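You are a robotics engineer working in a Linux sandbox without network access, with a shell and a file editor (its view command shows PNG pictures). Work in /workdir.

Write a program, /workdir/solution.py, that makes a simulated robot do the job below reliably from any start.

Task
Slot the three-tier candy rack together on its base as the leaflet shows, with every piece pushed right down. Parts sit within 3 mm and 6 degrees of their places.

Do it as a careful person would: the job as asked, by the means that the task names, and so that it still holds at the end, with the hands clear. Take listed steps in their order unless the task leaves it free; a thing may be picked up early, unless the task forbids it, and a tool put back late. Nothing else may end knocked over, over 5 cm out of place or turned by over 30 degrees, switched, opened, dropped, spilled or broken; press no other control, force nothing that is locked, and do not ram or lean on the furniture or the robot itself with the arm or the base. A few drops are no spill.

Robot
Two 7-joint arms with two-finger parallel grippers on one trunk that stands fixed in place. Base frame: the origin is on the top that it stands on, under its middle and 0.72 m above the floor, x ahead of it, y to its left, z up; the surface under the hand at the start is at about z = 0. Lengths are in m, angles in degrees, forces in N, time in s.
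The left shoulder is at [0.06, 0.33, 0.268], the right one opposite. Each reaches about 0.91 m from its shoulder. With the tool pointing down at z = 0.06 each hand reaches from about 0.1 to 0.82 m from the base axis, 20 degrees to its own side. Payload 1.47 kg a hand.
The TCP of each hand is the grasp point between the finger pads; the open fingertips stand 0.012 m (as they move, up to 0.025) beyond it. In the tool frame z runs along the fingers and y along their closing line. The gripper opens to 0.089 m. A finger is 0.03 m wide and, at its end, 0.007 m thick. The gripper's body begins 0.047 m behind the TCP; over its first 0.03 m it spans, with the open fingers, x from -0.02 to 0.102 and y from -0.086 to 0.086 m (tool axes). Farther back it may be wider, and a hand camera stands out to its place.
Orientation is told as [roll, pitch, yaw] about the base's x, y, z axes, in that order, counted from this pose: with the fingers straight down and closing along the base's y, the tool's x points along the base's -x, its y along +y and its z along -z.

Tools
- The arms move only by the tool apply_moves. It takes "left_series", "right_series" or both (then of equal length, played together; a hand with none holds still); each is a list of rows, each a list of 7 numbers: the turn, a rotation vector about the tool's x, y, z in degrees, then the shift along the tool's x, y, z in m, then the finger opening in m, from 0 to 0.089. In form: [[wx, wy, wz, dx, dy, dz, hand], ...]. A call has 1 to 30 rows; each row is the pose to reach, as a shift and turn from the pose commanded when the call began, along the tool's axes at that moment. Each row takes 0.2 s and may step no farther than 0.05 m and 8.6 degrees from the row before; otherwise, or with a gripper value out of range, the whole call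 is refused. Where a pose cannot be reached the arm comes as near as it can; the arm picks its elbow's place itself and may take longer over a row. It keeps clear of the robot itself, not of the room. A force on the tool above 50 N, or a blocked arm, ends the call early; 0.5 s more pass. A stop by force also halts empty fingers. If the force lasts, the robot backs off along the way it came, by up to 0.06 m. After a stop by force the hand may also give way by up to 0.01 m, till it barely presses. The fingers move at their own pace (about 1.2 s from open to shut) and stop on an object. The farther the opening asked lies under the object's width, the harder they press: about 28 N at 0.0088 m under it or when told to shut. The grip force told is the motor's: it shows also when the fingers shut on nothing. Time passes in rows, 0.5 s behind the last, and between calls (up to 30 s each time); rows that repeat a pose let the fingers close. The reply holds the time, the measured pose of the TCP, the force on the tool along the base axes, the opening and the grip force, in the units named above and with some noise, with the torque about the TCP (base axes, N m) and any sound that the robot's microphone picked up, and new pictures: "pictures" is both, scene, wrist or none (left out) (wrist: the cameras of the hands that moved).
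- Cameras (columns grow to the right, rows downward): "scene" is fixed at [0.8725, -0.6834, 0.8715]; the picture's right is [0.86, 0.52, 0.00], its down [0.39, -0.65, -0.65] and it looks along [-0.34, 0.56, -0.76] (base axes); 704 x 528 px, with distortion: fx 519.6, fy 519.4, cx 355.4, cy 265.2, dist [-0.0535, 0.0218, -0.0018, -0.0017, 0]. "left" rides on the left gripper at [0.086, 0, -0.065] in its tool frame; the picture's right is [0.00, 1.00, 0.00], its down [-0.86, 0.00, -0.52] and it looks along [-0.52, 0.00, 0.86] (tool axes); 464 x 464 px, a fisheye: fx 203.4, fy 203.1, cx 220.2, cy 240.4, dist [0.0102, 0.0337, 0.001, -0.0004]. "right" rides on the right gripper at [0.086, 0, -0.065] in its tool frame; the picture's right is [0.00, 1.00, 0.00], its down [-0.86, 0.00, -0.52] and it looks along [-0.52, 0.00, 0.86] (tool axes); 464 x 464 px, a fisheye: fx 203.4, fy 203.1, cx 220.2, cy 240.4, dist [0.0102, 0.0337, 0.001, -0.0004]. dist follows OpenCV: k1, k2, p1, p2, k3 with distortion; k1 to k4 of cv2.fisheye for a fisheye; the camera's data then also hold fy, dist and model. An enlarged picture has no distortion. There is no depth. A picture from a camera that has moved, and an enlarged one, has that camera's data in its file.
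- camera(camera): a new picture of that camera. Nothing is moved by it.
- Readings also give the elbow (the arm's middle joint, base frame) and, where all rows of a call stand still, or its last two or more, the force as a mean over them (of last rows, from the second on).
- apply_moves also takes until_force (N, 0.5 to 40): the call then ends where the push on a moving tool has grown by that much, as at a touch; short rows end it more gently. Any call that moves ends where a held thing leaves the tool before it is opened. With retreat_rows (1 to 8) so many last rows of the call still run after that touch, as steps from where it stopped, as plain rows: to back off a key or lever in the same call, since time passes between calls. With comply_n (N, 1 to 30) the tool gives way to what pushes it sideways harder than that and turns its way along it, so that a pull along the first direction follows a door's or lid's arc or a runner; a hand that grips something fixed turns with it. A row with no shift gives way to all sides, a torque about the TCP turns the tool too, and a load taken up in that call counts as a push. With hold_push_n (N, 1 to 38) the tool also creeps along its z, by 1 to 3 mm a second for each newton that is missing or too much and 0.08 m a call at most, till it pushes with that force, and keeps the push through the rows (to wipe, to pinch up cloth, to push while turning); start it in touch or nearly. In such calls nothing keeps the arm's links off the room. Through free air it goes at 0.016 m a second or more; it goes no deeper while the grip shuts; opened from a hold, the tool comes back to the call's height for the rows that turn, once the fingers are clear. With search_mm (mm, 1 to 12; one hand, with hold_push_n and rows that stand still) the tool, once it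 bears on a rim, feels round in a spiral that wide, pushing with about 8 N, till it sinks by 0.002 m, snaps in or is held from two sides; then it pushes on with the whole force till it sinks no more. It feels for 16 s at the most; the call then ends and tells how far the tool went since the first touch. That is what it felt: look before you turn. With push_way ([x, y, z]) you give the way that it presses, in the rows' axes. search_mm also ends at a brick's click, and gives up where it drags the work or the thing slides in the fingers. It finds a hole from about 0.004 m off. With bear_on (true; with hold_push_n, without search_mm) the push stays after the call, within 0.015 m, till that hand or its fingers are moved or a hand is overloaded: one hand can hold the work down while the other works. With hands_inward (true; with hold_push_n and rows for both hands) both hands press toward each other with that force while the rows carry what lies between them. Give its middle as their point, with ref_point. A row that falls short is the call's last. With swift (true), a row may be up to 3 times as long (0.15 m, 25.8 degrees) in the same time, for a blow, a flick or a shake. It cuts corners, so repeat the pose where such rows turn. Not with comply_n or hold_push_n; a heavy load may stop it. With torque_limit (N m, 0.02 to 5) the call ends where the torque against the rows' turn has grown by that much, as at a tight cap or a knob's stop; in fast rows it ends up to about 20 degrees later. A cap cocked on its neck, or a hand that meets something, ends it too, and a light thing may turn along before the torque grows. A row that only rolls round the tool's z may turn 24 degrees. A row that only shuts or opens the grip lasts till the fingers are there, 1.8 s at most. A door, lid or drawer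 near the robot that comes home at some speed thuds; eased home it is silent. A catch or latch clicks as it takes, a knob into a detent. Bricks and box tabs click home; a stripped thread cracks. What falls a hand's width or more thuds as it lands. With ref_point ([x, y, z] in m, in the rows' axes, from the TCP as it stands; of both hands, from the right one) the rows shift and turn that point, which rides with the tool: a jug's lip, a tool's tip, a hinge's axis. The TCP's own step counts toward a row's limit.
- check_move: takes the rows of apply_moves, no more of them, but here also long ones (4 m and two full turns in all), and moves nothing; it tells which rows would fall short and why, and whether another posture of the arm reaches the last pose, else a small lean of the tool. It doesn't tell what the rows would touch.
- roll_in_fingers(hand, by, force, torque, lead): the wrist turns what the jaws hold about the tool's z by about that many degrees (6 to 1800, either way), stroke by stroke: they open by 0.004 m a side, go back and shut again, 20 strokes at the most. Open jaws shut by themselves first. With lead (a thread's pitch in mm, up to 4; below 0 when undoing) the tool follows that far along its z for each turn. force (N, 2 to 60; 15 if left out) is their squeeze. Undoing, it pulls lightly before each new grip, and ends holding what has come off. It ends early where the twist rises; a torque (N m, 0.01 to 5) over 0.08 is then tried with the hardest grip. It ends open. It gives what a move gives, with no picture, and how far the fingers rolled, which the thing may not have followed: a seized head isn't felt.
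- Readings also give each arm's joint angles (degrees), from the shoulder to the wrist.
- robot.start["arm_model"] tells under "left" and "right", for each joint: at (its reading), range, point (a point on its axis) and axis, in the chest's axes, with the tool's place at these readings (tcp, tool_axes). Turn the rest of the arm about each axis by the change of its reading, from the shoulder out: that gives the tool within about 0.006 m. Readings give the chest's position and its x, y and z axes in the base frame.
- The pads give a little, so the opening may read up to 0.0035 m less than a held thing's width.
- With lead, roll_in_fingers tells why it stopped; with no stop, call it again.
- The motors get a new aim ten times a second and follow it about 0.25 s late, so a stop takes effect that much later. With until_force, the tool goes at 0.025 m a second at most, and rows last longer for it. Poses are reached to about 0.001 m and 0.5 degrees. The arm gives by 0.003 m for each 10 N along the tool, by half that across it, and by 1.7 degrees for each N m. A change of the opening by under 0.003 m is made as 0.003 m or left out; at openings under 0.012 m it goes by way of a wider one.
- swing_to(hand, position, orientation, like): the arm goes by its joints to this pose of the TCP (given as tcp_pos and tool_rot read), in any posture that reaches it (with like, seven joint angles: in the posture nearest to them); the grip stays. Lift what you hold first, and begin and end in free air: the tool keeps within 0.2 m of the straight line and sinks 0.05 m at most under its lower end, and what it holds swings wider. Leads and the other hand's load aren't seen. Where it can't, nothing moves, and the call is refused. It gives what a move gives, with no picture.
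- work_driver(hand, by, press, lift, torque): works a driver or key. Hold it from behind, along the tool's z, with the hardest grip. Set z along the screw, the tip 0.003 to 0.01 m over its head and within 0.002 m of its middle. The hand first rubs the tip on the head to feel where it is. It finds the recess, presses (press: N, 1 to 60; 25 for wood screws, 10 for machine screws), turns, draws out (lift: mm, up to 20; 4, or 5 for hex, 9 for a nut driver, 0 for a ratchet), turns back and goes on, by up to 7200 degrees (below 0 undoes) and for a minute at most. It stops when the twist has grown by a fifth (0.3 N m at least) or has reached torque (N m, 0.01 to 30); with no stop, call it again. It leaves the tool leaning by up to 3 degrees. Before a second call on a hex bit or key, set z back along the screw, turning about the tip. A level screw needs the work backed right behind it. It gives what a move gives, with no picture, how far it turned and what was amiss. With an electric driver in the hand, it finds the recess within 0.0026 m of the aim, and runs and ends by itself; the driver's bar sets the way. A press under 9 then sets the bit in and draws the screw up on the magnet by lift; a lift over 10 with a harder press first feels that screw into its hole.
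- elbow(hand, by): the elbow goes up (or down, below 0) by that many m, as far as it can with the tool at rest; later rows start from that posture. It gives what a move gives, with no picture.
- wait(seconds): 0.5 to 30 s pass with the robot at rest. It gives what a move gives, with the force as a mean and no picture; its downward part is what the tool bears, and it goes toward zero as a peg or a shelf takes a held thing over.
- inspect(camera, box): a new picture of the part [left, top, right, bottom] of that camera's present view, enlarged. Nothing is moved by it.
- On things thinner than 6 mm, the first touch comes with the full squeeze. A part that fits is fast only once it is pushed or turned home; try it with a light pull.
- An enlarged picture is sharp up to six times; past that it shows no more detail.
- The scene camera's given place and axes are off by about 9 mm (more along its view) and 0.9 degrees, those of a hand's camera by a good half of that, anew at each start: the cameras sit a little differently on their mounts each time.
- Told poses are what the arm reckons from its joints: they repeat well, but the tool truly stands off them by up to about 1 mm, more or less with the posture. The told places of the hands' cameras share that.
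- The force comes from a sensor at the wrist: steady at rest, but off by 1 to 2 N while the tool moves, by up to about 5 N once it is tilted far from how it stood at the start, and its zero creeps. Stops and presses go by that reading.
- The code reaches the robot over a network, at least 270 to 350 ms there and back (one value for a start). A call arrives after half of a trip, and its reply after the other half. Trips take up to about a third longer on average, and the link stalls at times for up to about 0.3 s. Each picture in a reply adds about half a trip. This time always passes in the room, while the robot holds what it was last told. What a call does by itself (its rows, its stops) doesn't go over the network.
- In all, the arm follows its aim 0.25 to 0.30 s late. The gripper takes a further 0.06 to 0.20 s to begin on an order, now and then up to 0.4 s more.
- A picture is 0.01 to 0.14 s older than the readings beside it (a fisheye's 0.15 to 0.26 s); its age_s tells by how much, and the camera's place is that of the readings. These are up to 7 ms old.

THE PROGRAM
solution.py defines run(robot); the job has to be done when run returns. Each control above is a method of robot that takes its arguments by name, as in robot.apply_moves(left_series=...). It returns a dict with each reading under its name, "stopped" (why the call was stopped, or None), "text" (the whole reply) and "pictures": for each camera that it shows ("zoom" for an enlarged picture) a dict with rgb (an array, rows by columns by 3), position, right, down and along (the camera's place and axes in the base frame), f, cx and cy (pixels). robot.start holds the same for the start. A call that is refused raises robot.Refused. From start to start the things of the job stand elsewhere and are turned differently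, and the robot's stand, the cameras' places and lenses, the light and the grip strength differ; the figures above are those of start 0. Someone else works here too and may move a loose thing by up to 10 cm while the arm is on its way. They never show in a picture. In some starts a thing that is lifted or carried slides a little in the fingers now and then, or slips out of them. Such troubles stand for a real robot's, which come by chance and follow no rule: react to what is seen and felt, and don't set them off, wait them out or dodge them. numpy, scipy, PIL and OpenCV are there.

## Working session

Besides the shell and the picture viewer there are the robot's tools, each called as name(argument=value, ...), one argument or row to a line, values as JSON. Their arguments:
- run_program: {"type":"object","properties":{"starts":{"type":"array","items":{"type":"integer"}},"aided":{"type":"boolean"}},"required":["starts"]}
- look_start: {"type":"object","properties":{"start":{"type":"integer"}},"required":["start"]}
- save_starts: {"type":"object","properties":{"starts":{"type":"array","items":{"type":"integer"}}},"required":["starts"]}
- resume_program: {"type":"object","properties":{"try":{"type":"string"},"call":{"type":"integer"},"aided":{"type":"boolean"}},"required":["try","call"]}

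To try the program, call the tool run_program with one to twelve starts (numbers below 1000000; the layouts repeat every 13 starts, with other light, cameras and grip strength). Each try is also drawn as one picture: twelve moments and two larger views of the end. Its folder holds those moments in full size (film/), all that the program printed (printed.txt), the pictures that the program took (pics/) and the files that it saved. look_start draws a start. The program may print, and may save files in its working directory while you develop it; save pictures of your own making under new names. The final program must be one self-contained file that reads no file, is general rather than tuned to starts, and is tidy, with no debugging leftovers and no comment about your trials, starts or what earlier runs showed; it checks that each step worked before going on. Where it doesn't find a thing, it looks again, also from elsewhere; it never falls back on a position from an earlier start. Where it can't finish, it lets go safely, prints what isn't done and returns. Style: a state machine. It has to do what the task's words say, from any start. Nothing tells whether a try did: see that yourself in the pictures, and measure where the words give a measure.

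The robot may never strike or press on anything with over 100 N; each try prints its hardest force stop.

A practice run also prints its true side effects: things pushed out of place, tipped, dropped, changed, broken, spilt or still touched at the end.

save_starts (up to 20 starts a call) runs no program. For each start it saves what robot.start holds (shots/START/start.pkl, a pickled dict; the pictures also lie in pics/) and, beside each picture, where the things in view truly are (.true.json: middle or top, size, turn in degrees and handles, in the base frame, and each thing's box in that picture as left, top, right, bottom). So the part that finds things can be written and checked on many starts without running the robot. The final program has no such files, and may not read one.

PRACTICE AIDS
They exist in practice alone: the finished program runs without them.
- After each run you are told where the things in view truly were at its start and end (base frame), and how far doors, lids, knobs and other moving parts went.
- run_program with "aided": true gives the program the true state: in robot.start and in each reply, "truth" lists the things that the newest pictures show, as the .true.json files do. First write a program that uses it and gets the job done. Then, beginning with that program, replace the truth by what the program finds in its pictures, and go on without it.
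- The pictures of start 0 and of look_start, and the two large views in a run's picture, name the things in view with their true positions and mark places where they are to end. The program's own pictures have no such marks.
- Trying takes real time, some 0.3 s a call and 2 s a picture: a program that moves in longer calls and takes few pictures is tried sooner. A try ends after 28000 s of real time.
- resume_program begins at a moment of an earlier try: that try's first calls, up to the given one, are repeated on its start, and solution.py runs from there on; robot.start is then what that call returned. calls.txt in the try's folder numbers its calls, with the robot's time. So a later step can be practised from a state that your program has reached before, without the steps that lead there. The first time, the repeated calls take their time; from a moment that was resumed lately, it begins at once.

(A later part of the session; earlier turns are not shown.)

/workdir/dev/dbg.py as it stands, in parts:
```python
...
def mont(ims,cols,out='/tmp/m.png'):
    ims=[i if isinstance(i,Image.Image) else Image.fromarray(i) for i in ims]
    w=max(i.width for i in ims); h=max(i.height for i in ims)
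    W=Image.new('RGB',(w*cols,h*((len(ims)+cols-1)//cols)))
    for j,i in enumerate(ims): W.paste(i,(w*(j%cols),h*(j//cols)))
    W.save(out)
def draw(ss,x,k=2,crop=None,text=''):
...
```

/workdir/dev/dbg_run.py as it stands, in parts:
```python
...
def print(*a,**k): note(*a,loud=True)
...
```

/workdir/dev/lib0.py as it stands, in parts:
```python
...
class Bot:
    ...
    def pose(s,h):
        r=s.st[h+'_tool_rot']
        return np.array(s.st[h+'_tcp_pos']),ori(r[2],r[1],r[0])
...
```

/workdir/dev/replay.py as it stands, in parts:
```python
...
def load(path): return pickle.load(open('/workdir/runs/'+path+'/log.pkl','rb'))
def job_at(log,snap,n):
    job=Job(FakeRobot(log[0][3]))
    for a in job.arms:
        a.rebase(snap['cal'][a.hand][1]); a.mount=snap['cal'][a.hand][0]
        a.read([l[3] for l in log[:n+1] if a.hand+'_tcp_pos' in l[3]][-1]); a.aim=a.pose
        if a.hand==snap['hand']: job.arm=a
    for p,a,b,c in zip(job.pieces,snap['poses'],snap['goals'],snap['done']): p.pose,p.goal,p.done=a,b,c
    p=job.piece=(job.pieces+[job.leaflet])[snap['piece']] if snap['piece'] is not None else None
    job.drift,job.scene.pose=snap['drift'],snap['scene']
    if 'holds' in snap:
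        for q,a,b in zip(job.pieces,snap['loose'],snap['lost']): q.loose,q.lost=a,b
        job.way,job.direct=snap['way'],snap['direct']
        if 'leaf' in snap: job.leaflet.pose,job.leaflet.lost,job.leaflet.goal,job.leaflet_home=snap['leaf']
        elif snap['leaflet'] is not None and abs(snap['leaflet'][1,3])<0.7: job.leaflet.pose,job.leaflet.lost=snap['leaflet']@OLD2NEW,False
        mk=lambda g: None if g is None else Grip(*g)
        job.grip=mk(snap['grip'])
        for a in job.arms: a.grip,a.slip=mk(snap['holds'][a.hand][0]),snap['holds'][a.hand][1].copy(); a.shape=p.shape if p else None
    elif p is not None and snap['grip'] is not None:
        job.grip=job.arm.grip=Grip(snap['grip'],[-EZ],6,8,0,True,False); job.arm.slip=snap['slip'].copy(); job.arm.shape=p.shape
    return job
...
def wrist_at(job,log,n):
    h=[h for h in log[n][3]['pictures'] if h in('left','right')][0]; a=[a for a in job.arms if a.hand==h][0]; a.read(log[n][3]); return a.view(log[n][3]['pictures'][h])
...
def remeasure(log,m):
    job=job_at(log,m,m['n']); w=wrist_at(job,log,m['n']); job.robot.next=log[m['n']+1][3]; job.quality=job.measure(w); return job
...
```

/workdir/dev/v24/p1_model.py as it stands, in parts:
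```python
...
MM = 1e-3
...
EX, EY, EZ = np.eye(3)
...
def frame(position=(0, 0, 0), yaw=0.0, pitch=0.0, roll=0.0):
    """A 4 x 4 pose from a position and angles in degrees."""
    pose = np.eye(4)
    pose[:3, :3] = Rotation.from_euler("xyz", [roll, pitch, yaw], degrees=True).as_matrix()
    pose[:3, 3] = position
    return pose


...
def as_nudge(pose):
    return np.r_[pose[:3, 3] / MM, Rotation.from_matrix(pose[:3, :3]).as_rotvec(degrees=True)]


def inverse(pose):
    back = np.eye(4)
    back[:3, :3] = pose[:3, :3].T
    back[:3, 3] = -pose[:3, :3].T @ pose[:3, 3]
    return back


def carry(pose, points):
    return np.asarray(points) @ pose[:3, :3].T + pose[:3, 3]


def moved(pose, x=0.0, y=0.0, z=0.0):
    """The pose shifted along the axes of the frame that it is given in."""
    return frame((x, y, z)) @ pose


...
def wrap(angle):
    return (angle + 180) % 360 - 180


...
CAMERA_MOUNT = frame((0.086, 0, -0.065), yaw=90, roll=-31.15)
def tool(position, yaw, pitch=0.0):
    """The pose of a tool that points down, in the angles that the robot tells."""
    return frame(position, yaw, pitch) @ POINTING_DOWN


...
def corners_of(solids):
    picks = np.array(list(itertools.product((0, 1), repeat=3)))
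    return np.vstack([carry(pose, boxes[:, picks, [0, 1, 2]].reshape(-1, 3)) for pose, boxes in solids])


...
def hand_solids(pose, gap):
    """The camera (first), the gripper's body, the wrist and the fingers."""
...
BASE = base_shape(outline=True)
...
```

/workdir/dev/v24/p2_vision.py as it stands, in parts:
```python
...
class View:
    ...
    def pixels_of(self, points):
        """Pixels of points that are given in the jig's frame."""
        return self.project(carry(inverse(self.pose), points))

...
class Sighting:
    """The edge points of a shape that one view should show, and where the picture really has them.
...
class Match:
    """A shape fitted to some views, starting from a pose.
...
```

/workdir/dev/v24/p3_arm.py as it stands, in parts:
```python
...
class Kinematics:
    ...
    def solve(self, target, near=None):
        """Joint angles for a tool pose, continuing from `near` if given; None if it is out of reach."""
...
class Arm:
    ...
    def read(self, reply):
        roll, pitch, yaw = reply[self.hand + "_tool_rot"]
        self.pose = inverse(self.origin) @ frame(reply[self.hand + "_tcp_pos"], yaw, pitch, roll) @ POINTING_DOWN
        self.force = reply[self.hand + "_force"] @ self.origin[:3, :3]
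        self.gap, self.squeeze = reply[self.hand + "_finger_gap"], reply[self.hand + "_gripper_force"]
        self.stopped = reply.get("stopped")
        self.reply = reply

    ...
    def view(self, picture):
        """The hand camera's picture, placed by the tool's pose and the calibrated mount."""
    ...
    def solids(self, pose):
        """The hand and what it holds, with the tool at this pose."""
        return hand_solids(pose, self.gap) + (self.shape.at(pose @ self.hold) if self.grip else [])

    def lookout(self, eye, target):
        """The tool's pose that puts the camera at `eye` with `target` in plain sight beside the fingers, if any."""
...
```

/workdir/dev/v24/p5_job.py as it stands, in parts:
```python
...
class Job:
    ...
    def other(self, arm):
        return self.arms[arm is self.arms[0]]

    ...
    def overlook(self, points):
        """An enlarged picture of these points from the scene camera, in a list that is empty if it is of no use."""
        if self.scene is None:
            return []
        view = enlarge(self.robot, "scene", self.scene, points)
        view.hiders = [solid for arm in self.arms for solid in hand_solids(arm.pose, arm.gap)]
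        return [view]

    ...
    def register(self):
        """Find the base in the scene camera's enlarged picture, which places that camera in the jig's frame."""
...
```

```bash
cd /workdir/runs; grep -n -E 'calibrate|register|lip 2|header' 025_start109/notes.txt | head -8; sed -n '/find lip 2/,/recover header/p' 025_start109/notes.txt | cut -c1-190 | head -70
```

```text
2:1 calibrate  27.9 right mount [10.32, -0.04, -0.24, -0.09, -0.38, -0.11] jig err [-0.28, -0.08, -1.96, -0.03, 0.03, 0.07] cpu 1.4
3:9 calibrate  52.5 left mount [9.4, -6.41, 0.43, -0.64, -0.33, -0.71] jig err [0.64, -0.52, 0.81, 0.19, -0.01, 0.03] cpu 1.7
5:17 register  57.7  cpu 0.4
110:129 find lip 2 363.5 r [  77.6 -302.9  -15.3] [ 0.  0. 90.]  true-est [-0.3  3.2  0.8] tilt 0 grip 3 w6 direct cpu 0.2
112:132 approach lip 2 365.8 r [  77.7 -302.3  -15.5] [ 0.  0. 90.]  true-est [-0.4  2.6  1. ] tilt 0 grip 3 w6 direct cpu 0.1
113:133 grasp lip 2 371.3 at [-301.3  -44.8  -40.7    0.1    0.1   -0.5] F [-0.1 -0.1 -0. ] true-est [1.5 1.6 0.8] tilt 0 cpu 0.0
114:135 lift lip 2 375.6 at [-301.6  -45.7  109.6    0.2    0.2   -0. ] F [ 0.1 -0.1 -0.9] true-est [1.3 1.1 0.5] tilt 0 cpu 0.0
116:137 transport lip 2 379.1 at [  5.7  -1.9 102.7  -0.1   0.2  -0.3] F [-0.1 -0.1 -0.7] true-est [ 0.6 -2.8  6.4] tilt 0 cpu 2.0
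129 find lip 2 363.5 r [  77.6 -302.9  -15.3] [ 0.  0. 90.]  true-est [-0.3  3.2  0.8] tilt 0 grip 3 w6 direct cpu 0.2
      match lip [ 0.5 -0.1 -0.1  0.  -0.  -0.1] err [0.3 0.3 0.5 0.2 0.2 0.1] sup 0.91 slots 0.00 seen 0.32
132 approach lip 2 365.8 r [  77.7 -302.3  -15.5] [ 0.  0. 90.]  true-est [-0.4  2.6  1. ] tilt 0 grip 3 w6 direct cpu 0.1
133 grasp lip 2 371.3 at [-301.3  -44.8  -40.7    0.1    0.1   -0.5] F [-0.1 -0.1 -0. ] true-est [1.5 1.6 0.8] tilt 0 cpu 0.0
135 lift lip 2 375.6 at [-301.6  -45.7  109.6    0.2    0.2   -0. ] F [ 0.1 -0.1 -0.9] true-est [1.3 1.1 0.5] tilt 0 cpu 0.0
      measure 137 slip [ 5.2  0.4  6.7 -0.1 -0.1  0.2] drift [ 0.7 -0.6 -0.1 -0.   0.  -0. ] q 0.92
137 transport lip 2 379.1 at [  5.7  -1.9 102.7  -0.1   0.2  -0.3] F [-0.1 -0.1 -0.7] true-est [ 0.6 -2.8  6.4] tilt 0 cpu 2.0
      measure 139 slip [ 4.9  0.3  7.7 -0.  -0.3  0.2] drift [ 1.1 -0.7  0.2  0.  -0.1  0. ] q 0.94
138 align lip 2 384.8 at [-0.5 -1.3 67.6  0.1  0.5 -0.1] F [-0.  -0.3 -0.6] true-est [ 0.5 -3.3  7.5] tilt 0 cpu 1.9
      measure 143 slip [ 4.6  0.3  7.6  0.  -0.4  0.2] drift [ 1. -1. -0. -0. -0.  0.] q 0.96
140 insert lip 2 392.9 at [-0.   1.  50.9 -0.1  0.3 -0.2] F [-0.3 -0.1 -0.6] true-est [ 0.7 -2.9  7.2] tilt 0 cpu 2.0
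lip 2: it stops 51 mm above its seat
144 recover lip 2 396.8 at [ 0.1  0.9 50.9 -0.1  0.3 -0.2] F [-0.2 -0.1 -0.5] true-est [ 0.7 -2.9  7.2] tilt 0 cpu 0.0
145 lift lip 2 399.2 at [-0.3  1.  86.9 -0.1  0.2 -0.2] F [-0.1 -0.2 -0.9] true-est [ 0.8 -2.5  7.2] tilt 0 cpu 0.0
      measure 146 slip [ 6.1  0.3  8.2 -0.  -0.3  0.2] drift [ 1.2 -0.7 -0.1  0.1 -0.   0. ] q 0.91
146 transport lip 2 401.1 at [  1.9  -0.6 102.8   0.    0.2  -0.2] F [-0.2 -0.1 -1. ] true-est [ 1.2 -4.   8.3] tilt 0 cpu 2.2
      measure 148 slip [ 4.8  0.3  8.  -0.  -0.5  0.2] drift [ 1.  -0.6  0.2  0.1 -0.1  0. ] q 0.96
147 align lip 2 406.8 at [-1.9 -1.9 68.2  0.   0.4 -0.1] F [-0.2 -0.2 -0.6] true-est [ 0.6 -2.5  7.9] tilt 0 cpu 1.7
      measure 152 slip [ 4.2  0.4  7.   0.  -0.5  0.2] drift [-0.1 -0.7  0.2  0.   0.  -0. ] q 0.98
149 insert lip 2 419.2 at [ 0.2  0.4 -6.4 -0.2 -0.4 -0. ] F [-0.1  2.4  3.8] true-est [ 0.2 -1.2  7.5] tilt 0 cpu 1.8
      match lip [-1.5 -0.7 -0.8  0.2  0.4 -0.2] err [0.4 1.1 1.  0.8 0.8 0.1] sup 0.93 slots 0.00 seen 0.31
      match lip [ -2.7   2.  -17.8   2.    4.8   0.1] err [0.5 1.  1.6 0.8 1.6 0.1] sup 0.98 slots 0.00 seen 0.31
153 release lip 2 425.2  true-est [ 0.4 -0.6  0.1] tilt 0 cpu 0.1
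155 choose lip 2 425.2  cpu 0.0
      match lip [-2.  -0.  -0.2 -0.  -0.   0.1] err [0.6 0.6 1.  0.5 0.5 0.1] sup 0.88 slots 0.00 seen 0.32
155 find lip 3 430.9 r [  26.  -302.   -15.2] [ 0.  0. 90.]  true-est [-1.   2.3  0.7] tilt 0 grip 3 w6 direct cpu 0.2
      match lip [-0.5  0.1 -0.1 -0.   0.  -0.3] err [0.4 0.3 0.5 0.2 0.2 0.1] sup 0.87 slots 0.00 seen 0.32
158 approach lip 3 433.3 r [  25.9 -302.5  -15.4] [ 0.  0. 90.]  true-est [-0.9  2.8  0.9] tilt 0 grip 3 w6 direct cpu 0.1
159 grasp lip 3 438.7 at [-302.5  -55.6  -66.1   -0.    -0.    -0.4] F [-1.   0.  -0.3] true-est [1.1 2.1 1.2] tilt 1 cpu 0.0
161 lift lip 3 442.9 at [-302.6  -56.4   84.4    0.1   -0.1    0. ] F [-0.2 -0.1 -1. ] true-est [1.  3.  0.7] tilt 1 cpu 0.0
      measure 163 slip [ 4.1  0.4  6.9 -0.  -0.2  0.2] drift [ 1.2 -1.4 -0.3 -0.1 -0.1 -0. ] q 0.92
163 transport lip 3 446.5 at [ 5.  -0.7 96.4 -0.1  0.2 -0.1] F [-0.1 -0.2 -0.8] true-est [ 1.  -2.9  6.7] tilt 0 cpu 2.4
      measure 165 slip [ 4.5  0.3  7.8 -0.  -0.1  0.2] drift [ 0.8 -1.1 -0.3 -0.  -0.1 -0. ] q 0.94
164 align lip 3 452.4 at [-0.3 -2.1 67.6 -0.1  0.1 -0. ] F [-0.4 -0.1 -0.8] true-est [ 1.  -3.2  7.5] tilt 0 cpu 2.1
      measure 169 slip [ 4.3  0.4  6.8  0.  -0.1  0.2] drift [ 1.2 -0.8  1.  -0.1  0.  -0. ] q 0.97
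166 insert lip 3 465.1 at [ 1.1  0.5 -8.1 -0.1 -0.  -0. ] F [-0.1  1.3  3.3] true-est [ 0.7 -3.1  8.2] tilt 0 cpu 1.9
      match lip [-1.5 -0.5 -1.   0.1  0.5  0. ] err [0.4 1.1 1.1 0.8 0.8 0.1] sup 0.95 slots 0.00 seen 0.31
      match lip [ -2.7  -0.8 -17.9  -0.2   4.6   0.3] err [0.5 3.4 1.6 2.6 1.5 0.1] sup 0.98 slots 0.00 seen 0.31
170 release lip 3 471.5  true-est [ 0.2 -0.6  0.1] tilt 0 cpu 0.1
172 choose lip 3 471.5  cpu 0.0
      match header [ 0.3 -0.1 -0.3 -0.   0.  -0.2] err [1.1 0.9 1.  0.5 0.5 0.1] sup 0.84 slots 0.00 seen 0.29
172 find header 477.1 r [ -25.9 -299.7  -15.3] [ 0.  0. 90.]  true-est [-0.7 -0.7  0.3] tilt 0 grip 3 w6 direct cpu 0.3
      match header [-1.1  0.3 -0.1  0.  -0.  -0.2] err [0.4 0.4 0.4 0.2 0.2 0.1] sup 0.79 slots 0.00 seen 0.29
175 approach header 479.5 r [ -26.1 -300.7  -15.4] [ 0.  0. 90.]  true-est [-0.4  0.3  0.4] tilt 0 grip 3 w6 direct cpu 0.1
176 grasp header 485.0 at [-299.5  -66.3  -91.9   -0.    -0.    -0.2] F [-0.8  0.1 -0. ] true-est [ 0.9 -0.2  1.5] tilt 0 cpu 0.0
178 lift header 489.1 at [-298.4  -66.4   58.2   -0.1   -0.    -0.3] F [-0.1  0.3 -1.2] true-est [0.9 0.2 1.4] tilt 0 cpu 0.0
      measure 180 slip [ 3.6  0.5  4.9 -0.  -0.   0.2] drift [ 1.2 -1.  -0.6 -0.  -0.1 -0.1] q 0.91
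180 transport header 492.6 at [ 4.2  2.3 73.7 -0.2  0.2 -0.4] F [-0.2 -0.2 -1.5] true-est [ 1.  -3.6  4.9] tilt 0 cpu 2.8
      measure 182 slip [ 3.9  0.3  6.  -0.   0.3  0.3] drift [ 0.8 -0.8  0.1  0.1 -0.1 -0. ] q 0.93
      measure 184 slip [ 3.9  0.3  6.3 -0.   0.5  0.3] drift [ 1.  -1.  -0.1  0.  -0.2  0. ] q 0.95
181 align header 505.1 at [ 1.   1.9 43.  -0.2 -0.1 -0.1] F [-0.4  0.1 -1.3] true-est [ 0.6 -4.3  6.6] tilt 0 cpu 4.7
      measure 188 slip [ 3.8  0.3  5.8 -0.   0.3  0.3] drift [ 1.  -1.2  0.2 -0.1 -0.3 -0. ] q 0.95
185 insert header 513.1 at [ 1.4 -1.5 27.1 -0.3 -0.  -0. ] F [-0.1 -0.1 -0.4] true-est [ 0.9 -4.1  6.5] tilt 0 cpu 2.2
header: it stops 27 mm above its seat
189 recover header 517.2 at [ 1.4 -1.5 27.1 -0.3 -0.  -0. ] F [-0.3 -0.1  0.1] true-est [ 0.9 -4.1  6.5] tilt 0 cpu 0.0
```

```bash
cd /workdir/runs; grep -n -E 'calibrate|register' 025_start106/notes.txt | head -8; sed -n '/find lip 1/,/find divider 1/p' 025_start106/notes.txt | grep -v -E 'match|choose' | cut -c1-190 | head -90
```

```text
2:1 calibrate  30.1 right mount [4.12, -3.91, -7.84, -0.17, 0.18, 0.07] jig err [-0.57, 0.24, -0.12, -0.07, -0.05, -0.04] cpu 1.9
3:10 calibrate  54.8 left mount [3.49, 1.48, -1.28, 0.29, -0.61, -0.18] jig err [0.6, 0.53, -0.18, 0.09, -0.04, 0.23] cpu 1.7
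4:18 register  61.2  cpu 0.5
127 find lip 1 354.3 r [ 130.1 -302.1  -15.2] [ 0.  0. 90.]  true-est [-0.4  2.4  0.7] tilt 0 grip 3 w6 direct cpu 0.3
131 approach lip 1 356.7 r [ 129.9 -301.4  -15.3] [ 0.  0. 90.]  true-est [-0.2  1.7  0.8] tilt 0 grip 3 w6 direct cpu 0.0
132 grasp lip 1 362.3 at [-301.4  -38.1  -18.4    0.2   -0.2    0.1] F [-0.1  0.1 -0.3] true-est [-1.6  1.8  3.5] tilt 0 cpu 0.0
134 lift lip 1 366.7 at [-303.5  -38.4  131.9    0.2   -0.2    0.1] F [-0.4 -0.2 -1.1] true-est [-3.2  2.6  3.2] tilt 0 cpu 0.0
      measure 137 slip [-2.3 -0.6  1.4 -0.3 -0.2  0.1] drift [ 0.7 -0.3 -0.4 -0.  -0.1 -0.1] q 0.76
136 transport lip 1 370.4 at [ -2.   -1.6 132.5  -0.5   0.2   0. ] F [-0.4 -0.2 -0.9] true-est [0.1 3.3 1.6] tilt 0 cpu 2.5
      measure 140 slip [-4.3 -0.5  4.2 -0.2 -0.   0.1] drift [ 0.2 -0.4 -0.  -0.1  0.  -0. ] q 0.73
      measure 143 slip [-4.4 -0.5  4.6 -0.1 -0.1  0.1] drift [-0.  -0.5 -0.3 -0.  -0.  -0.1] q 0.73
138 align lip 1 384.9 at [ 0.2 -1.9 68.3  0.1 -0.1 -0.1] F [-0.   0.  -0.6] true-est [0.1 6.3 4.8] tilt 0 cpu 4.3
      measure 148 slip [-2.9 -0.6  4.1 -0.2  0.4  0.1] drift [-0.  -0.2 -0.3 -0.1  0.1 -0. ] q 0.78
144 insert lip 1 418.1 at [ 5.1  0.8  6.8 -0.3 -1.  -0.6] F [ 2. -5.  8.] true-est [0.2 3.5 5.3] tilt 0 cpu 2.5
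lip 1: it stops 7 mm above its seat
150 recover lip 1 419.9 at [ 5.3  0.8  6.8 -0.3 -1.  -0.6] F [ 2.2 -4.   7.3] true-est [-0.5  3.9  5.3] tilt 0 cpu 0.0
151 lift lip 1 422.5 at [ 4.4  2.5 37.1 -0.5 -0.5 -0.1] F [ 2.7 -0.3 -2.1] true-est [0.7 3.8 5. ] tilt 1 cpu 0.0
      measure 153 slip [ 1.4 -0.9  5.5  0.  -0.1  0.3] drift [-0.4  0.6 -0.5 -0.1  0.  -0. ] q 0.68
152 transport lip 1 425.0 at [ 3.   0.9 97.8  0.6  0.9  0.3] F [-0.1 -0.1 -0.7] true-est [-0.2  0.1  0.3] tilt 2 cpu 2.7
      measure 156 slip [ 2.3 -0.8  4.7  0.   0.1  0.2] drift [-0.4  0.8 -0.  -0.1  0.   0. ] q 0.67
154 align lip 1 431.9 at [ 1.  -2.8 68.9 -0.2 -0.  -0.2] F [-0.1 -0.4 -0.7] true-est [-0.7 -0.2  0.2] tilt 1 cpu 2.2
157 insert lip 1 444.6 at [ 1.4  0.4 -0.2 -0.1 -0.7 -0.2] F [-0.4 -0.5  1.8] true-est [-1.  -0.8  0.3] tilt 0 cpu 0.0
160 release lip 1 448.4  true-est [-1.5  0.1  0.1] tilt 0 cpu 0.3
163 find lip 2 455.2 r [  78.  -301.7  -15.3] [ 0.  0. 90.]  true-est [-0.7  2.   0.8] tilt 0 grip 3 w6 direct cpu 0.2
166 approach lip 2 457.6 r [  77.8 -301.6  -15.5] [ 0.  0. 90.]  true-est [-0.5  2.   1. ] tilt 0 grip 3 w6 direct cpu 0.1
167 grasp lip 2 463.4 at [-301.9  -47.9  -41.1   -0.2   -0.    -0.1] F [-0.2 -0.1  0. ] true-est [-1.4  2.3  1.2] tilt 0 cpu 0.0
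169 lift lip 2 467.8 at [-302.   -47.5  109.3   -0.2   -0.    -0.1] F [-0.1 -0.4 -0.7] true-est [-1.   2.4  0.8] tilt 0 cpu 0.0
      measure 172 slip [ 4.  -0.5 -1.3 -0.3  0.2  0.1] drift [ 0.4  0.3 -0.2 -0.1 -0.1 -0.1] q 0.78
171 transport lip 2 471.4 at [  3.8  -2.7 110.7  -0.5   0.1  -0.2] F [-0.1 -0.2 -1.2] true-est [-0.5 -1.5 -1.5] tilt 0 cpu 2.6
      measure 175 slip [ 2.6 -0.5 -1.3 -0.   0.3  0.1] drift [-0.2  0.5  0.1 -0.1 -0.  -0. ] q 0.70
      measure 178 slip [ 2.5 -0.5 -1.3  0.1  0.3  0.1] drift [-0.2  0.5  0.1 -0.1 -0.  -0. ] q 0.72
173 align lip 2 485.9 at [ 0.1 -1.7 68.3 -0.   0.2 -0.2] F [-0.   0.  -0.8] true-est [-0.6 -0.1 -1.2] tilt 0 cpu 5.4
179 insert lip 2 498.7 at [ 0.6  0.7  1.1 -0.  -0.1 -0.1] F [ 0.1 -0.8  0.7] true-est [-1.  -0.5 -1. ] tilt 0 cpu 0.0
182 release lip 2 502.4  true-est [-1.7  0.1  0.1] tilt 0 cpu 0.3
185 find lip 3 509.2 r [  25.8 -301.6  -15.2] [ 0.  0. 90.]  true-est [-0.8  2.   0.7] tilt 0 grip 3 w6 direct cpu 0.2
188 approach lip 3 511.6 r [  25.8 -301.7  -15.4] [ 0.  0. 90.]  true-est [-0.8  2.   0.9] tilt 0 grip 3 w6 direct cpu 0.1
189 grasp lip 3 517.3 at [-302.   -57.6  -65.7   -0.1    0.    -0. ] F [ 0.4 -0.1 -0.1] true-est [-1.5  2.3  0.8] tilt 0 cpu 0.0
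191 lift lip 3 521.6 at [-301.8  -57.3   84.4   -0.1    0.    -0. ] F [ 0.2 -0.2 -1.1] true-est [-1.2  2.1  0.7] tilt 0 cpu 0.0
      measure 194 slip [ 2.2 -0.5  0.3 -0.2 -0.1  0. ] drift [ 0.2  0.2 -0.2 -0.  -0.1 -0.1] q 0.81
193 transport lip 3 525.3 at [  1.7  -2.  103.9  -0.1   0.2  -0. ] F [-0.  -0.4 -1.2] true-est [-0.3  0.4 -0.8] tilt 0 cpu 2.2
      measure 197 slip [ 4.  -0.9 -1.4 -0.3 -0.   0.1] drift [-0.1  0.6 -0.2 -0.  -0.1 -0.1] q 0.76
      measure 200 slip [ 4.  -0.6 -2.3 -0.3  0.3  0.2] drift [-0.2  0.7  0.2  0.  -0.1 -0. ] q 0.76
195 align lip 3 538.5 at [ 0.3 -2.4 69.   0.2 -0.5 -0.2] F [ 0.1 -0.3 -0.6] true-est [-0.9 -1.9 -1.9] tilt 0 cpu 3.9
201 insert lip 3 550.8 at [ 2.   0.8  2.2 -0.1 -0.2 -0.2] F [ 0.6 -0.2  0.2] true-est [-1.1 -1.7 -2.1] tilt 0 cpu 0.0
204 release lip 3 554.5  true-est [-2.   0.1  0.1] tilt 0 cpu 0.2
207 find header 561.1 r [ -26.4 -299.9  -15.4] [ 0.  0. 90.]  true-est [-0.2 -0.5  0.4] tilt 0 grip 3 w6 direct cpu 0.2
210 approach header 563.5 r [ -26.2 -300.   -15.3] [ 0.  0. 90.]  true-est [-0.4 -0.4  0.3] tilt 0 grip 3 w6 direct cpu 0.0
211 grasp header 569.0 at [-300.4  -67.6  -90.6   -0.1    0.1   -0.4] F [ 0.6 -0.4  0.3] true-est [-1.8  0.7  0.2] tilt 0 cpu 0.0
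213 lift header 573.4 at [-300.5  -67.4   58.9    0.1    0.1   -0.4] F [ 0.1 -0.1 -1.1] true-est [-1.7  0.7 -0.3] tilt 0 cpu 0.0
      measure 216 slip [ 1.1 -0.5 -0.6  0.   0.2  0.1] drift [-0.1  0.5 -0.1 -0.  -0.1 -0.1] q 0.86
215 transport header 577.0 at [ 1.   2.4 79.1  0.   0.1  0.1] F [-0.1 -0.5 -0.8] true-est [-1.3 -0.9 -1.5] tilt 0 cpu 2.0
      measure 219 slip [ 3.9 -0.4 -2.2 -0.1  0.2  0.1] drift [-0.1  1.2 -0.2  0.2 -0.1 -0. ] q 0.79
      measure 222 slip [ 4.1 -0.4 -2.2 -0.1  0.2  0.1] drift [-0.1  1.3 -0.2  0.2 -0.1 -0. ] q 0.79
217 align header 589.8 at [-0.1  2.1 43.5  0.1  0.  -0. ] F [ 0.2 -0.8 -1.2] true-est [-1.6 -4.  -2.9] tilt 0 cpu 3.9
      measure 227 slip [ 4.2 -0.3 -2.7 -0.1  0.2  0.1] drift [-0.4  1.   0.5  0.  -0.  -0. ] q 0.79
223 insert header 619.8 at [ 2.4 -1.1 14.1  0.3 -0.4 -0.1] F [-3.  -0.6  7.5] true-est [-1.4 -4.  -1.5] tilt 1 cpu 2.0
header: it stops 14 mm above its seat
229 recover header 621.9 at [ 2.5 -1.3 14.1  0.3 -0.4 -0.1] F [-2.7 -0.7  7.2] true-est [-1.6 -4.1 -1.5] tilt 1 cpu 0.0
230 lift header 624.4 at [ 0.3 -4.8 45.1 -0.1  0.  -0. ] F [ 0.3 -0.3 -1.1] true-est [-1.9 -3.7 -2.5] tilt 0 cpu 0.0
      measure 232 slip [ 3.5  0.3 -2.3  0.  -0.2  0.1] drift [-0.6 -0.   0.4  0.1 -0.1 -0.1] q 0.82
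231 transport header 626.4 at [-3.  -1.1 72.4  0.   0.4  0. ] F [-0.  -0.6 -1.1] true-est [-1.2 -2.2 -1.8] tilt 0 cpu 2.0
      measure 235 slip [ 3.3  0.4 -2.4 -0.1 -0.   0. ] drift [-0.2 -0.1 -0.1  0.1 -0.1 -0. ] q 0.80
233 align header 632.6 at [-0.4  2.  44.  -0.1  0.3 -0. ] F [-0.2 -0.5 -0.8] true-est [-1.5 -2.5 -2.4] tilt 0 cpu 2.0
236 insert header 637.2 at [ 0.6  2.3 39.2 -0.1 -0.1 -0. ] F [ 0.2 -0.1  0.4] true-est [-1.2 -3.2 -2.6] tilt 0 cpu 0.0
header: it meets the rack on its way down
237 recover header 639.1 at [ 0.3  2.4 39.5 -0.   0.1 -0.1] F [ 0.  -0.1  0.8] true-est [-1.2 -3.1 -2.9] tilt 0 cpu 0.0
238 lift header 641.6 at [-1.2  2.3 75.5  0.1  0.4 -0. ] F [-0.1 -0.3 -1.2] true-est [-0.6 -2.5 -2.9] tilt 0 cpu 0.0
      measure 240 slip [ 3.9  0.4 -2.5 -0.1 -0.1  0. ] drift [-0.2  0.  -0.1  0.1 -0.1 -0. ] q 0.84
239 transport header 643.6 at [-0.9  2.  75.3  0.1  0.5  0. ] F [-0.1 -0.3 -1.2] true-est [-0.9 -2.9 -2.7] tilt 0 cpu 2.0
      measure 243 slip [ 3.6  0.4 -2.4 -0.2 -0.1  0.1] drift [-0.3  0.1 -0.2  0.1 -0.1 -0. ] q 0.78
241 align header 650.2 at [-1.4  1.3 43.4 -0.1  0.1  0.5] F [-0.  -0.3 -0.8] true-est [-1.5 -2.1 -2.8] tilt 0 cpu 2.0
244 insert header 654.8 at [-0.3  1.7 37.6 -0.  -0.2  0.7] F [-0.1 -0.3 -0.8] true-est [-1.2 -1.5 -3. ] tilt 2 cpu 0.0
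header: it meets the rack on its way down
245 recover header 656.8 at [-1.2  2.1 37.8  0.2  0.1  0.2] F [-0.   0.  -0.8] true-est [-1.6 -1.6 -2.2] tilt 2 cpu 0.0
246 lift header 659.4 at [-1.5  1.7 73.8  0.2  0.2  0.1] F [ 0.3 -0.4 -1.3] true-est [-1.3 -2.1 -2.2] tilt 2 cpu 0.0
      measure 248 slip [ 1.3 -0.3 -1.7 -0.2  1.8  0. ] drift [-0.2  0.3  0.2  0.1 -0.  -0. ] q 0.85
247 transport header 661.5 at [ 1.2  2.9 73.2  0.1 -1.7  0.1] F [ 0.1 -0.4 -1.1] true-est [-0.8 -0.7 -1.5] tilt 2 cpu 2.1
      measure 251 slip [ 1.2 -0.4 -1.5 -0.1  1.7  0.1] drift [-0.3  0.   0.2  0.1 -0.  -0.1] q 0.86
249 align header 667.9 at [-0.3  2.  43.2 -0.2  0.   0.2] F [-0.  -0.6 -1. ] true-est [-0.8 -0.3 -0.6] tilt 0 cpu 2.0
252 insert header 677.9 at [ 1.3 -0.4  1.   0.   0.   0. ] F [-1.2 -0.4  1. ] true-est [-0.5 -0.5 -1.4] tilt 0 cpu 0.0
255 release header 681.5  true-est [-0.8  0.1 -0.4] tilt 0 cpu 0.2
258 find divider 1 691.2 l [-130.7  208.7   -4.8] [ 0.  0. -1.]  true-est [ 0.1 -0.7 -0.2] tilt 0 grip 7 w6 direct cpu 0.2
```

```bash
cd /workdir/dev && cat > t47.py <<'E'
exec(open('replay.py').read())
def truth_pose(log,n,job,shape,pose):
    T=frame((0.535,-0.055,0.029))
    b=[t for t in log[0][3]['truth'] if t['name']=='candy rack base'][0]; psi=round((b['yaw']-90)/45)*45
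    T=T if psi==0 else frame((0.4812,0.0066,0.029),psi)
    key={'two-slot shelf':'shelf','one-slot shelf':'shelf'}.get(shape.name,shape.name)
    c=carry(pose,np.array({'side':(0,0,55),'lip':(0,0,37.5),'header':(0,0,56),'divider':(0,0,9)}.get(shape.name,(0,0,-4.5)))*MM)
    ts=[t for t in log[n][3].get('truth',[]) if key in t['name']]
    if not ts: return None
    d=min((carry(inverse(T),t['centre'])-c for t in ts),key=np.linalg.norm)
    return moved(pose,*d)
def dots(view,shape,pose,others,k,crop=None):
    s=Sighting(view,shape,lambda x:inverse(view.pose)@pose,others); return draw([s],None,k,crop)
if __name__=='__main__':
    ims=[]
    for a in sys.argv[1:]:
        run,n=a.split(':'); n=int(n); log,states,ms=load(run); m=[m for m in ms if m['n']==n][0]
        job=remeasure(log,m); w=wrist_at(job,log,n); sh=job.piece.shape
        est=job.drift@w.tool@job.arm.hold; tp=truth_pose(log,n,job,sh,est); print(a,job.quality,as_nudge(inverse(est)@tp))
        w.pose=job.drift@w.pose; w.hiders=[(job.drift@p,b) for p,b in w.hiders]
        c=w.pixels_of(carry(tp,sh.points)); x0=int(np.median(c[:,0]))
        ims+=[dots(w,sh,p,job.solids(),3,(x0-45,20,x0+45,350)) for p in (est,tp)]+[Image.fromarray(cv2.resize(w.data['rgb'],None,fx=3,fy=3,interpolation=cv2.INTER_CUBIC)).crop([3*v for v in(x0-45,20,x0+45,350)])]
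    mont(ims,len(ims))
E
python t47.py 025_start106:140 025_start109:182
```

```text
Traceback (most recent call last):
  File "/workdir/dev/t47.py", line 17, in <module>
    run,n=a.split(':'); n=int(n); log,states,ms=load(run); m=[m for m in ms if m['n']==n][0]
                                                             ~~~~~~~~~~~~~~~~~~~~~~~~~~~~^^^
IndexError: list index out of range
```

```bash
cd /workdir/dev && sed -i "s/    job.drift,job.scene.pose=snap\['drift'\],snap\['scene'\]/    job.drift=snap['drift']\n    if snap['scene'] is None: job.scene=None\n    else: job.scene.pose=snap['scene']/" replay.py && python t47.py 025_start106:139 025_start109:182
```

```text
025_start106:139 0.7251021815211338 [ 5.73 -0.18  4.14  0.    0.    0.  ]
025_start109:182 0.9310592831176371 [-3.54 -0.47  6.7   0.    0.    0.  ]
```

View /tmp/m.png

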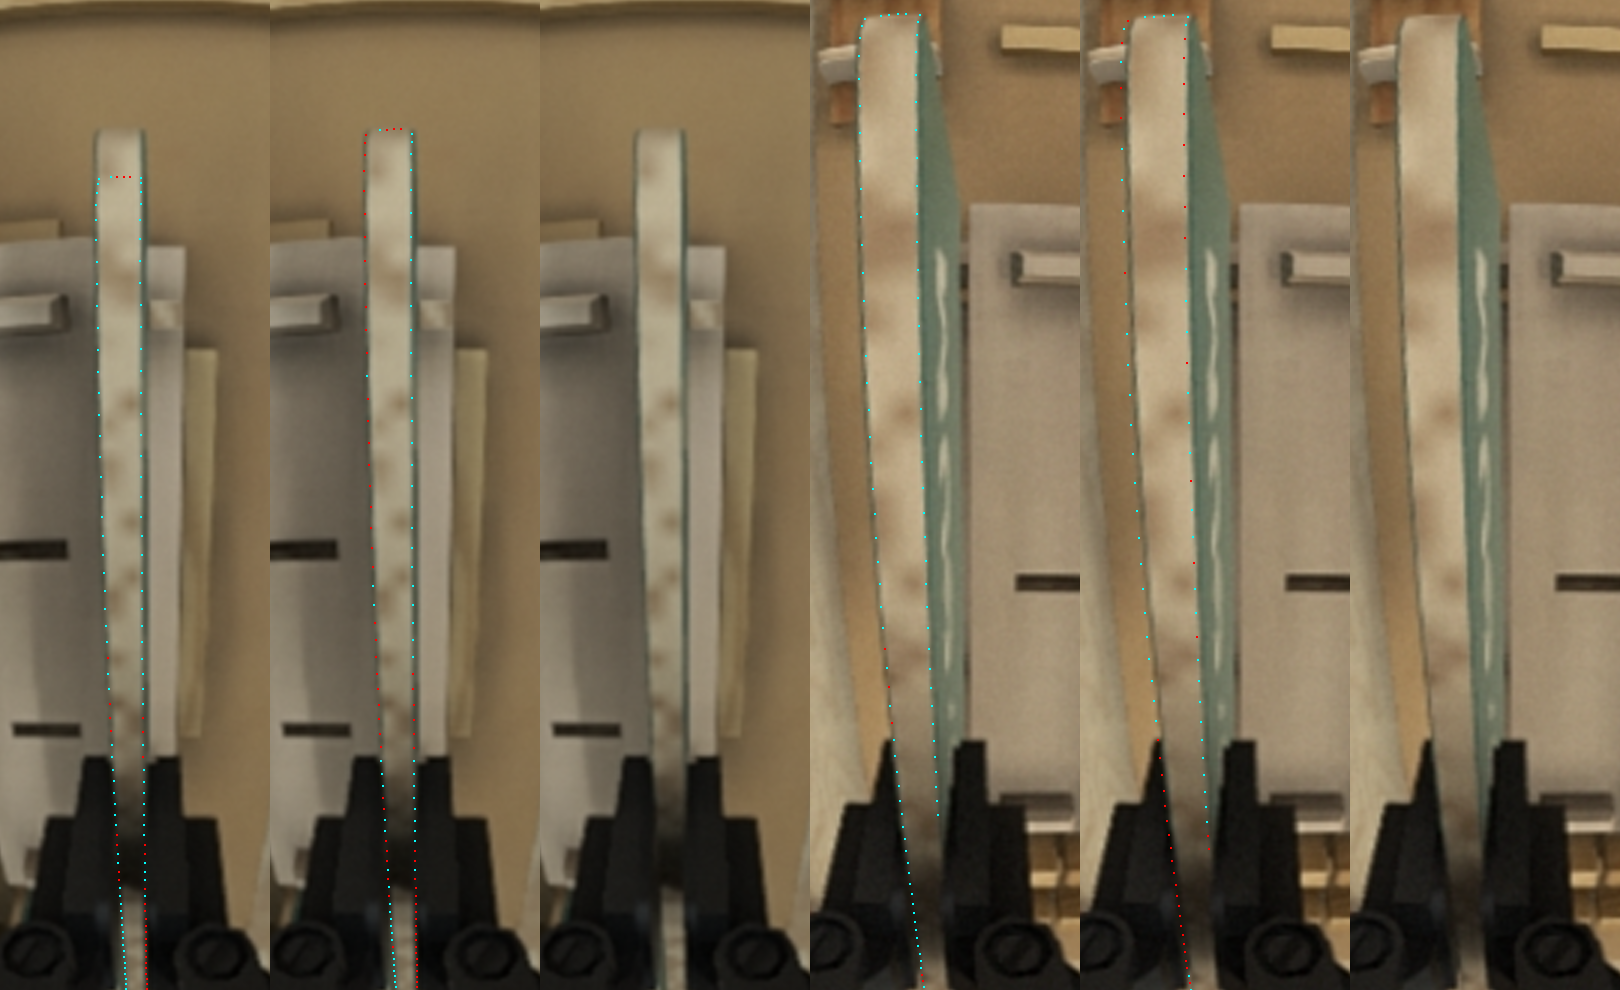

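```bash
cd /workdir/dev && cat > t48.py <<'E'
exec(open('t47.py').read().split("if __name__")[0])
ims=[]
log,states,ms=load('025_start106'); n=139; m=[m for m in ms if m['n']==n][0]
job=remeasure(log,m); w=wrist_at(job,log,n); sh=job.piece.shape
est=job.drift@w.tool@job.arm.hold; tp=truth_pose(log,n,job,sh,est)
v=job.overlook(carry(est,sh.points))[0]; print(job.scene.pose[:3,3])
ims+=[dots(v,sh,p,job.solids(),1) for p in (est,tp)]
log,states,ms=load('025_start109'); st=[s for s in states if s['name']=='register'][0]
job=job_at(log,st['before'],st['n1']-1); job.robot.next=log[st['n1']-1][3]; job.park=lambda a:None
M0=Match.__init__; al=[]
def minit(s,*a,**k): M0(s,*a,**k); al.append(s); print(s.shape is BASE,as_nudge(s.pose),'sup %.2f slots %.2f'%(s.support,s.slots))
Match.__init__=minit; print(job.scene.pose[:3,3]); job.register()
b=max([m for m in al if m.shape is BASE],key=lambda m:m.support+m.slots)
ims+=[draw(b.sightings,b.change,1),Image.fromarray(log[0][3]['pictures']['scene']['rgb'])]
mont(ims,2)
E
python t48.py
```

```text
[0.22 0.86 0.73]
[ 0.33 -0.77  0.79]
False [61.43 62.11  1.17 -0.13  0.47  1.51] sup 0.79 slots 0.79
False [ 6. 62.  0.  0.  0.  3.] sup 0.00 slots 0.00
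False [69.73 -3.54  1.35 -0.02 -0.01  2.06] sup 0.10 slots 0.10
True [62.07 61.25  2.27  0.13  1.39  1.65] sup 0.49 slots 0.82
True [ 5.75 62.04  0.61 -0.   -0.17  3.23] sup 0.26 slots 0.00
True [69.37 -3.86  0.75  0.06 -0.07  2.6 ] sup 0.23 slots 0.13
The scene camera does not show the base clearly; going on with the hands' cameras alone.
```

View /tmp/m.png

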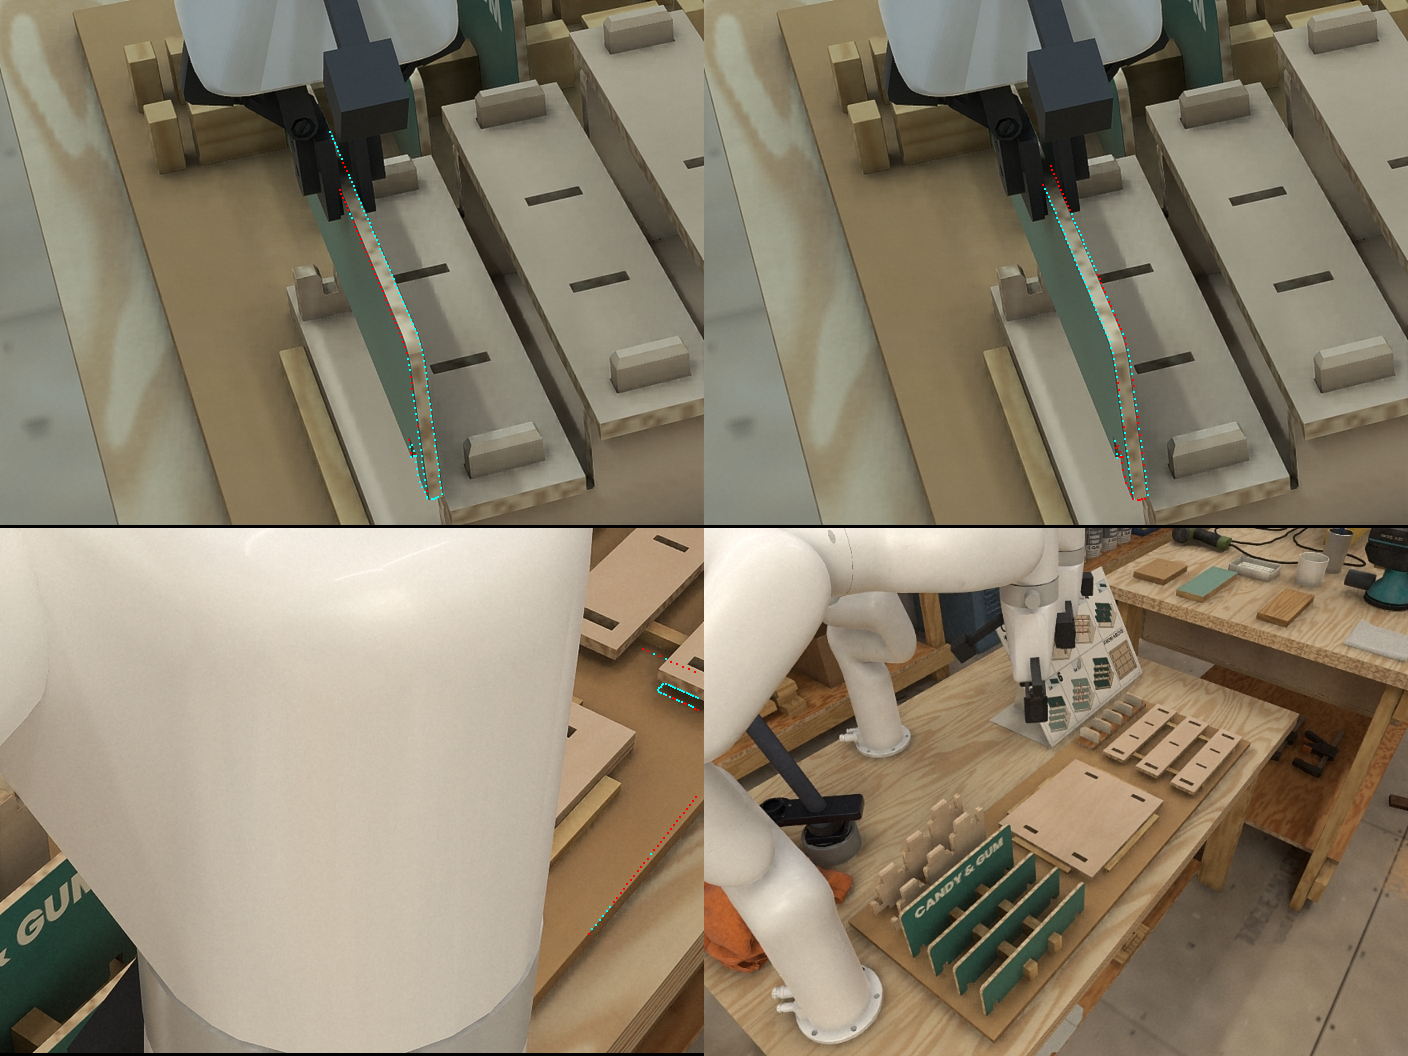

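```bash
cd /workdir/runs; grep -h BOARD */notes.txt | head; grep -l "scene camera does not" */printed.txt; grep MOVED 01[6-9]*/notes.txt 02[01]*/notes.txt | grep -v -E 'search|inspect' | cut -c1-150 | head -20
```

```text
   BOARD 283 [ 8.5  2.   0.   0.  -0.   1. ]
018_start20/printed.txt
024_start109/printed.txt
025_start109/printed.txt
018_start15/notes.txt:   MOVED 243 grasp divider 1 rack header to [ -25.9 -303.9   41. ] 90 0 by 4
018_start19/notes.txt:   MOVED 213 find lip 3 rack lip to [-31.5   0.1  88. ] 89 0 by 66
018_start21/notes.txt:   MOVED 86 find shelf 2 lane divider to [-130.5  391.9    4. ] 180 0 by 94
018_start21/notes.txt:   MOVED 87 find shelf 2 candy rack leaflet to [-294.6  458.3  128. ] 190 53 by 88
018_start21/notes.txt:   MOVED 88 find shelf 2 lane divider to [-130.5  346.6    4. ] 180 0 by 45
018_start21/notes.txt:   MOVED 243 approach divider 3 lane divider to [-127.7  208.    -2. ] -118 90 by 7
018_start21/notes.txt:   MOVED 243 approach divider 3 candy rack leaflet to [-272.   394.7   60. ] 197 93 by 9
018_start21/notes.txt:   MOVED 268 grasp divider 3 candy rack leaflet to [-272.   397.5   59. ] 197 94 by 3
018_start21/notes.txt:   MOVED 306 grasp divider 3 candy rack leaflet to [-272.   401.8   59. ] 198 94 by 4
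019_start34/notes.txt:   MOVED 34 find leaflet lane divider to [-130.5  346.6    4. ] 180 0 by 49
019_start34/notes.txt:   MOVED 34 find leaflet lane divider to [-130.5  391.9    4. ] 180 0 by 45
019_start34/notes.txt:   MOVED 44 scout leaflet candy rack leaflet to [-436.7  388.3   47. ] 199 99 by 168
019_start35/notes.txt:   MOVED 44 scout leaflet slotted rack shelf to [-53.5 266.7   0. ] 97 0 by 34
019_start35/notes.txt:   MOVED 44 scout leaflet candy rack leaflet to [-351.1  492.3  203. ] -96 37 by 230
020_start47/notes.txt:   MOVED 34 find leaflet lane divider to [-130.5  346.6    4. ] 180 0 by 49
020_start47/notes.txt:   MOVED 34 find leaflet lane divider to [-130.5  391.9    4. ] 180 0 by 45
020_start47/notes.txt:   MOVED 52 scout leaflet candy rack leaflet to [-445.2  354.4   47. ] 204 99 by 183
020_start47/notes.txt:   MOVED 357 approach leaflet drawer divider to [-472.1  -50.1 -190. ] 90 0 by 60
020_start47/notes.txt:   MOVED 373 scout leaflet candy rack leaflet to [-302.4  367.1   64. ] 204 94 by 48
020_start47/notes.txt:   MOVED 374 scout leaflet candy rack leaflet to [-329.9  360.8   59. ] 204 94 by 29
```

```bash
cd /workdir/dev && cat > t49.py <<'E'
exec(open('replay.py').read())
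for run in ('021_start36','025_start106'):
    log,states,ms=load(run); st=[s for s in states if s['name']=='align'][0]; job=job_at(log,st['before'],st['n0']-1)
    for arm in job.arms:
        own,oth=[np.degrees(np.arctan2(*a.chain.shoulder[1::-1])) for a in (arm,job.other(arm))]; away=np.sign(wrap(own-oth))
        print(run,arm.hand,'own',round(own),'other',round(oth))
        for R in (0.36,0.42):
            out=[]
            for k in range(-1,6):
                az=own+away*15*k; eye=carry(frame(yaw=az),(R,0,0.38)); p=arm.lookout(eye,0.1*EZ)
                if p is None: out.append('%d: -'%az); continue
                e=(p@CAMERA_MOUNT)[:3,3]; c=corners_of(hand_solids(p,0.012)); j=arm.chain.solve(p)
                out.append('%d: r%.2f near%.2f low%.2f j4=%d j7=%d'%(az,np.hypot(*e[:2]),np.hypot(c[:,0],c[:,1]).min(),c[:,2].min(),j[3],j[6]))
            print('   ',R,' | '.join(out))
E
python t49.py
```

```text
021_start36 right own -150 other 141
    0.36 -164: - | -149: - | -134: - | -119: r0.35 near0.29 low0.26 j4=152 j7=-65 | -104: r0.36 near0.28 low0.30 j4=139 j7=-26 | -89: r0.36 near0.28 low0.31 j4=116 j7=-25 | -74: r0.36 near0.27 low0.32 j4=86 j7=-19
    0.42 -164: - | -149: - | -134: - | -119: r0.41 near0.33 low0.30 j4=148 j7=-28 | -104: r0.42 near0.33 low0.31 j4=134 j7=-28 | -89: r0.42 near0.33 low0.32 j4=107 j7=-25 | -74: r0.42 near0.32 low0.33 j4=71 j7=-16
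021_start36 left own 141 other -150
    0.36 155: r0.27 near0.22 low0.27 j4=155 j7=20 | 140: - | 125: r0.27 near0.22 low0.27 j4=155 j7=-20 | 110: r0.36 near0.31 low0.26 j4=158 j7=-65 | 95: r0.36 near0.28 low0.30 j4=136 j7=-26 | 80: r0.36 near0.28 low0.31 j4=110 j7=-23 | 65: r0.36 near0.27 low0.32 j4=75 j7=-16
    0.42 155: - | 140: - | 125: - | 110: r0.42 near0.36 low0.27 j4=157 j7=-65 | 95: r0.42 near0.34 low0.31 j4=132 j7=-27 | 80: r0.42 near0.33 low0.32 j4=103 j7=-24 | 65: r0.42 near0.33 low0.33 j4=59 j7=-13
025_start106 right own -96 other -173
    0.36 -111: - | -96: - | -81: - | -66: r0.35 near0.29 low0.26 j4=152 j7=-65 | -51: r0.36 near0.28 low0.30 j4=139 j7=-26 | -36: r0.36 near0.28 low0.31 j4=116 j7=-25 | -21: r0.36 near0.27 low0.32 j4=87 j7=-19
    0.42 -111: - | -96: - | -81: - | -66: r0.41 near0.33 low0.31 j4=148 j7=-29 | -51: r0.42 near0.33 low0.31 j4=134 j7=-28 | -36: r0.42 near0.33 low0.32 j4=108 j7=-25 | -21: r0.42 near0.32 low0.33 j4=72 j7=-17
025_start106 left own -173 other -96
    0.36 -157: - | -172: - | -187: - | -202: r0.35 near0.29 low0.26 j4=153 j7=-66 | -217: r0.36 near0.28 low0.30 j4=140 j7=-27 | -232: r0.36 near0.28 low0.31 j4=117 j7=-25 | -247: r0.36 near0.27 low0.32 j4=88 j7=-20
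    0.42 -157: - | -172: - | -187: - | -202: r0.42 near0.33 low0.31 j4=147 j7=-29 | -217: r0.42 near0.33 low0.31 j4=134 j7=-29 | -232: r0.42 near0.33 low0.32 j4=108 j7=-25 | -247: r0.42 near0.32 low0.33 j4=74 j7=-17
```

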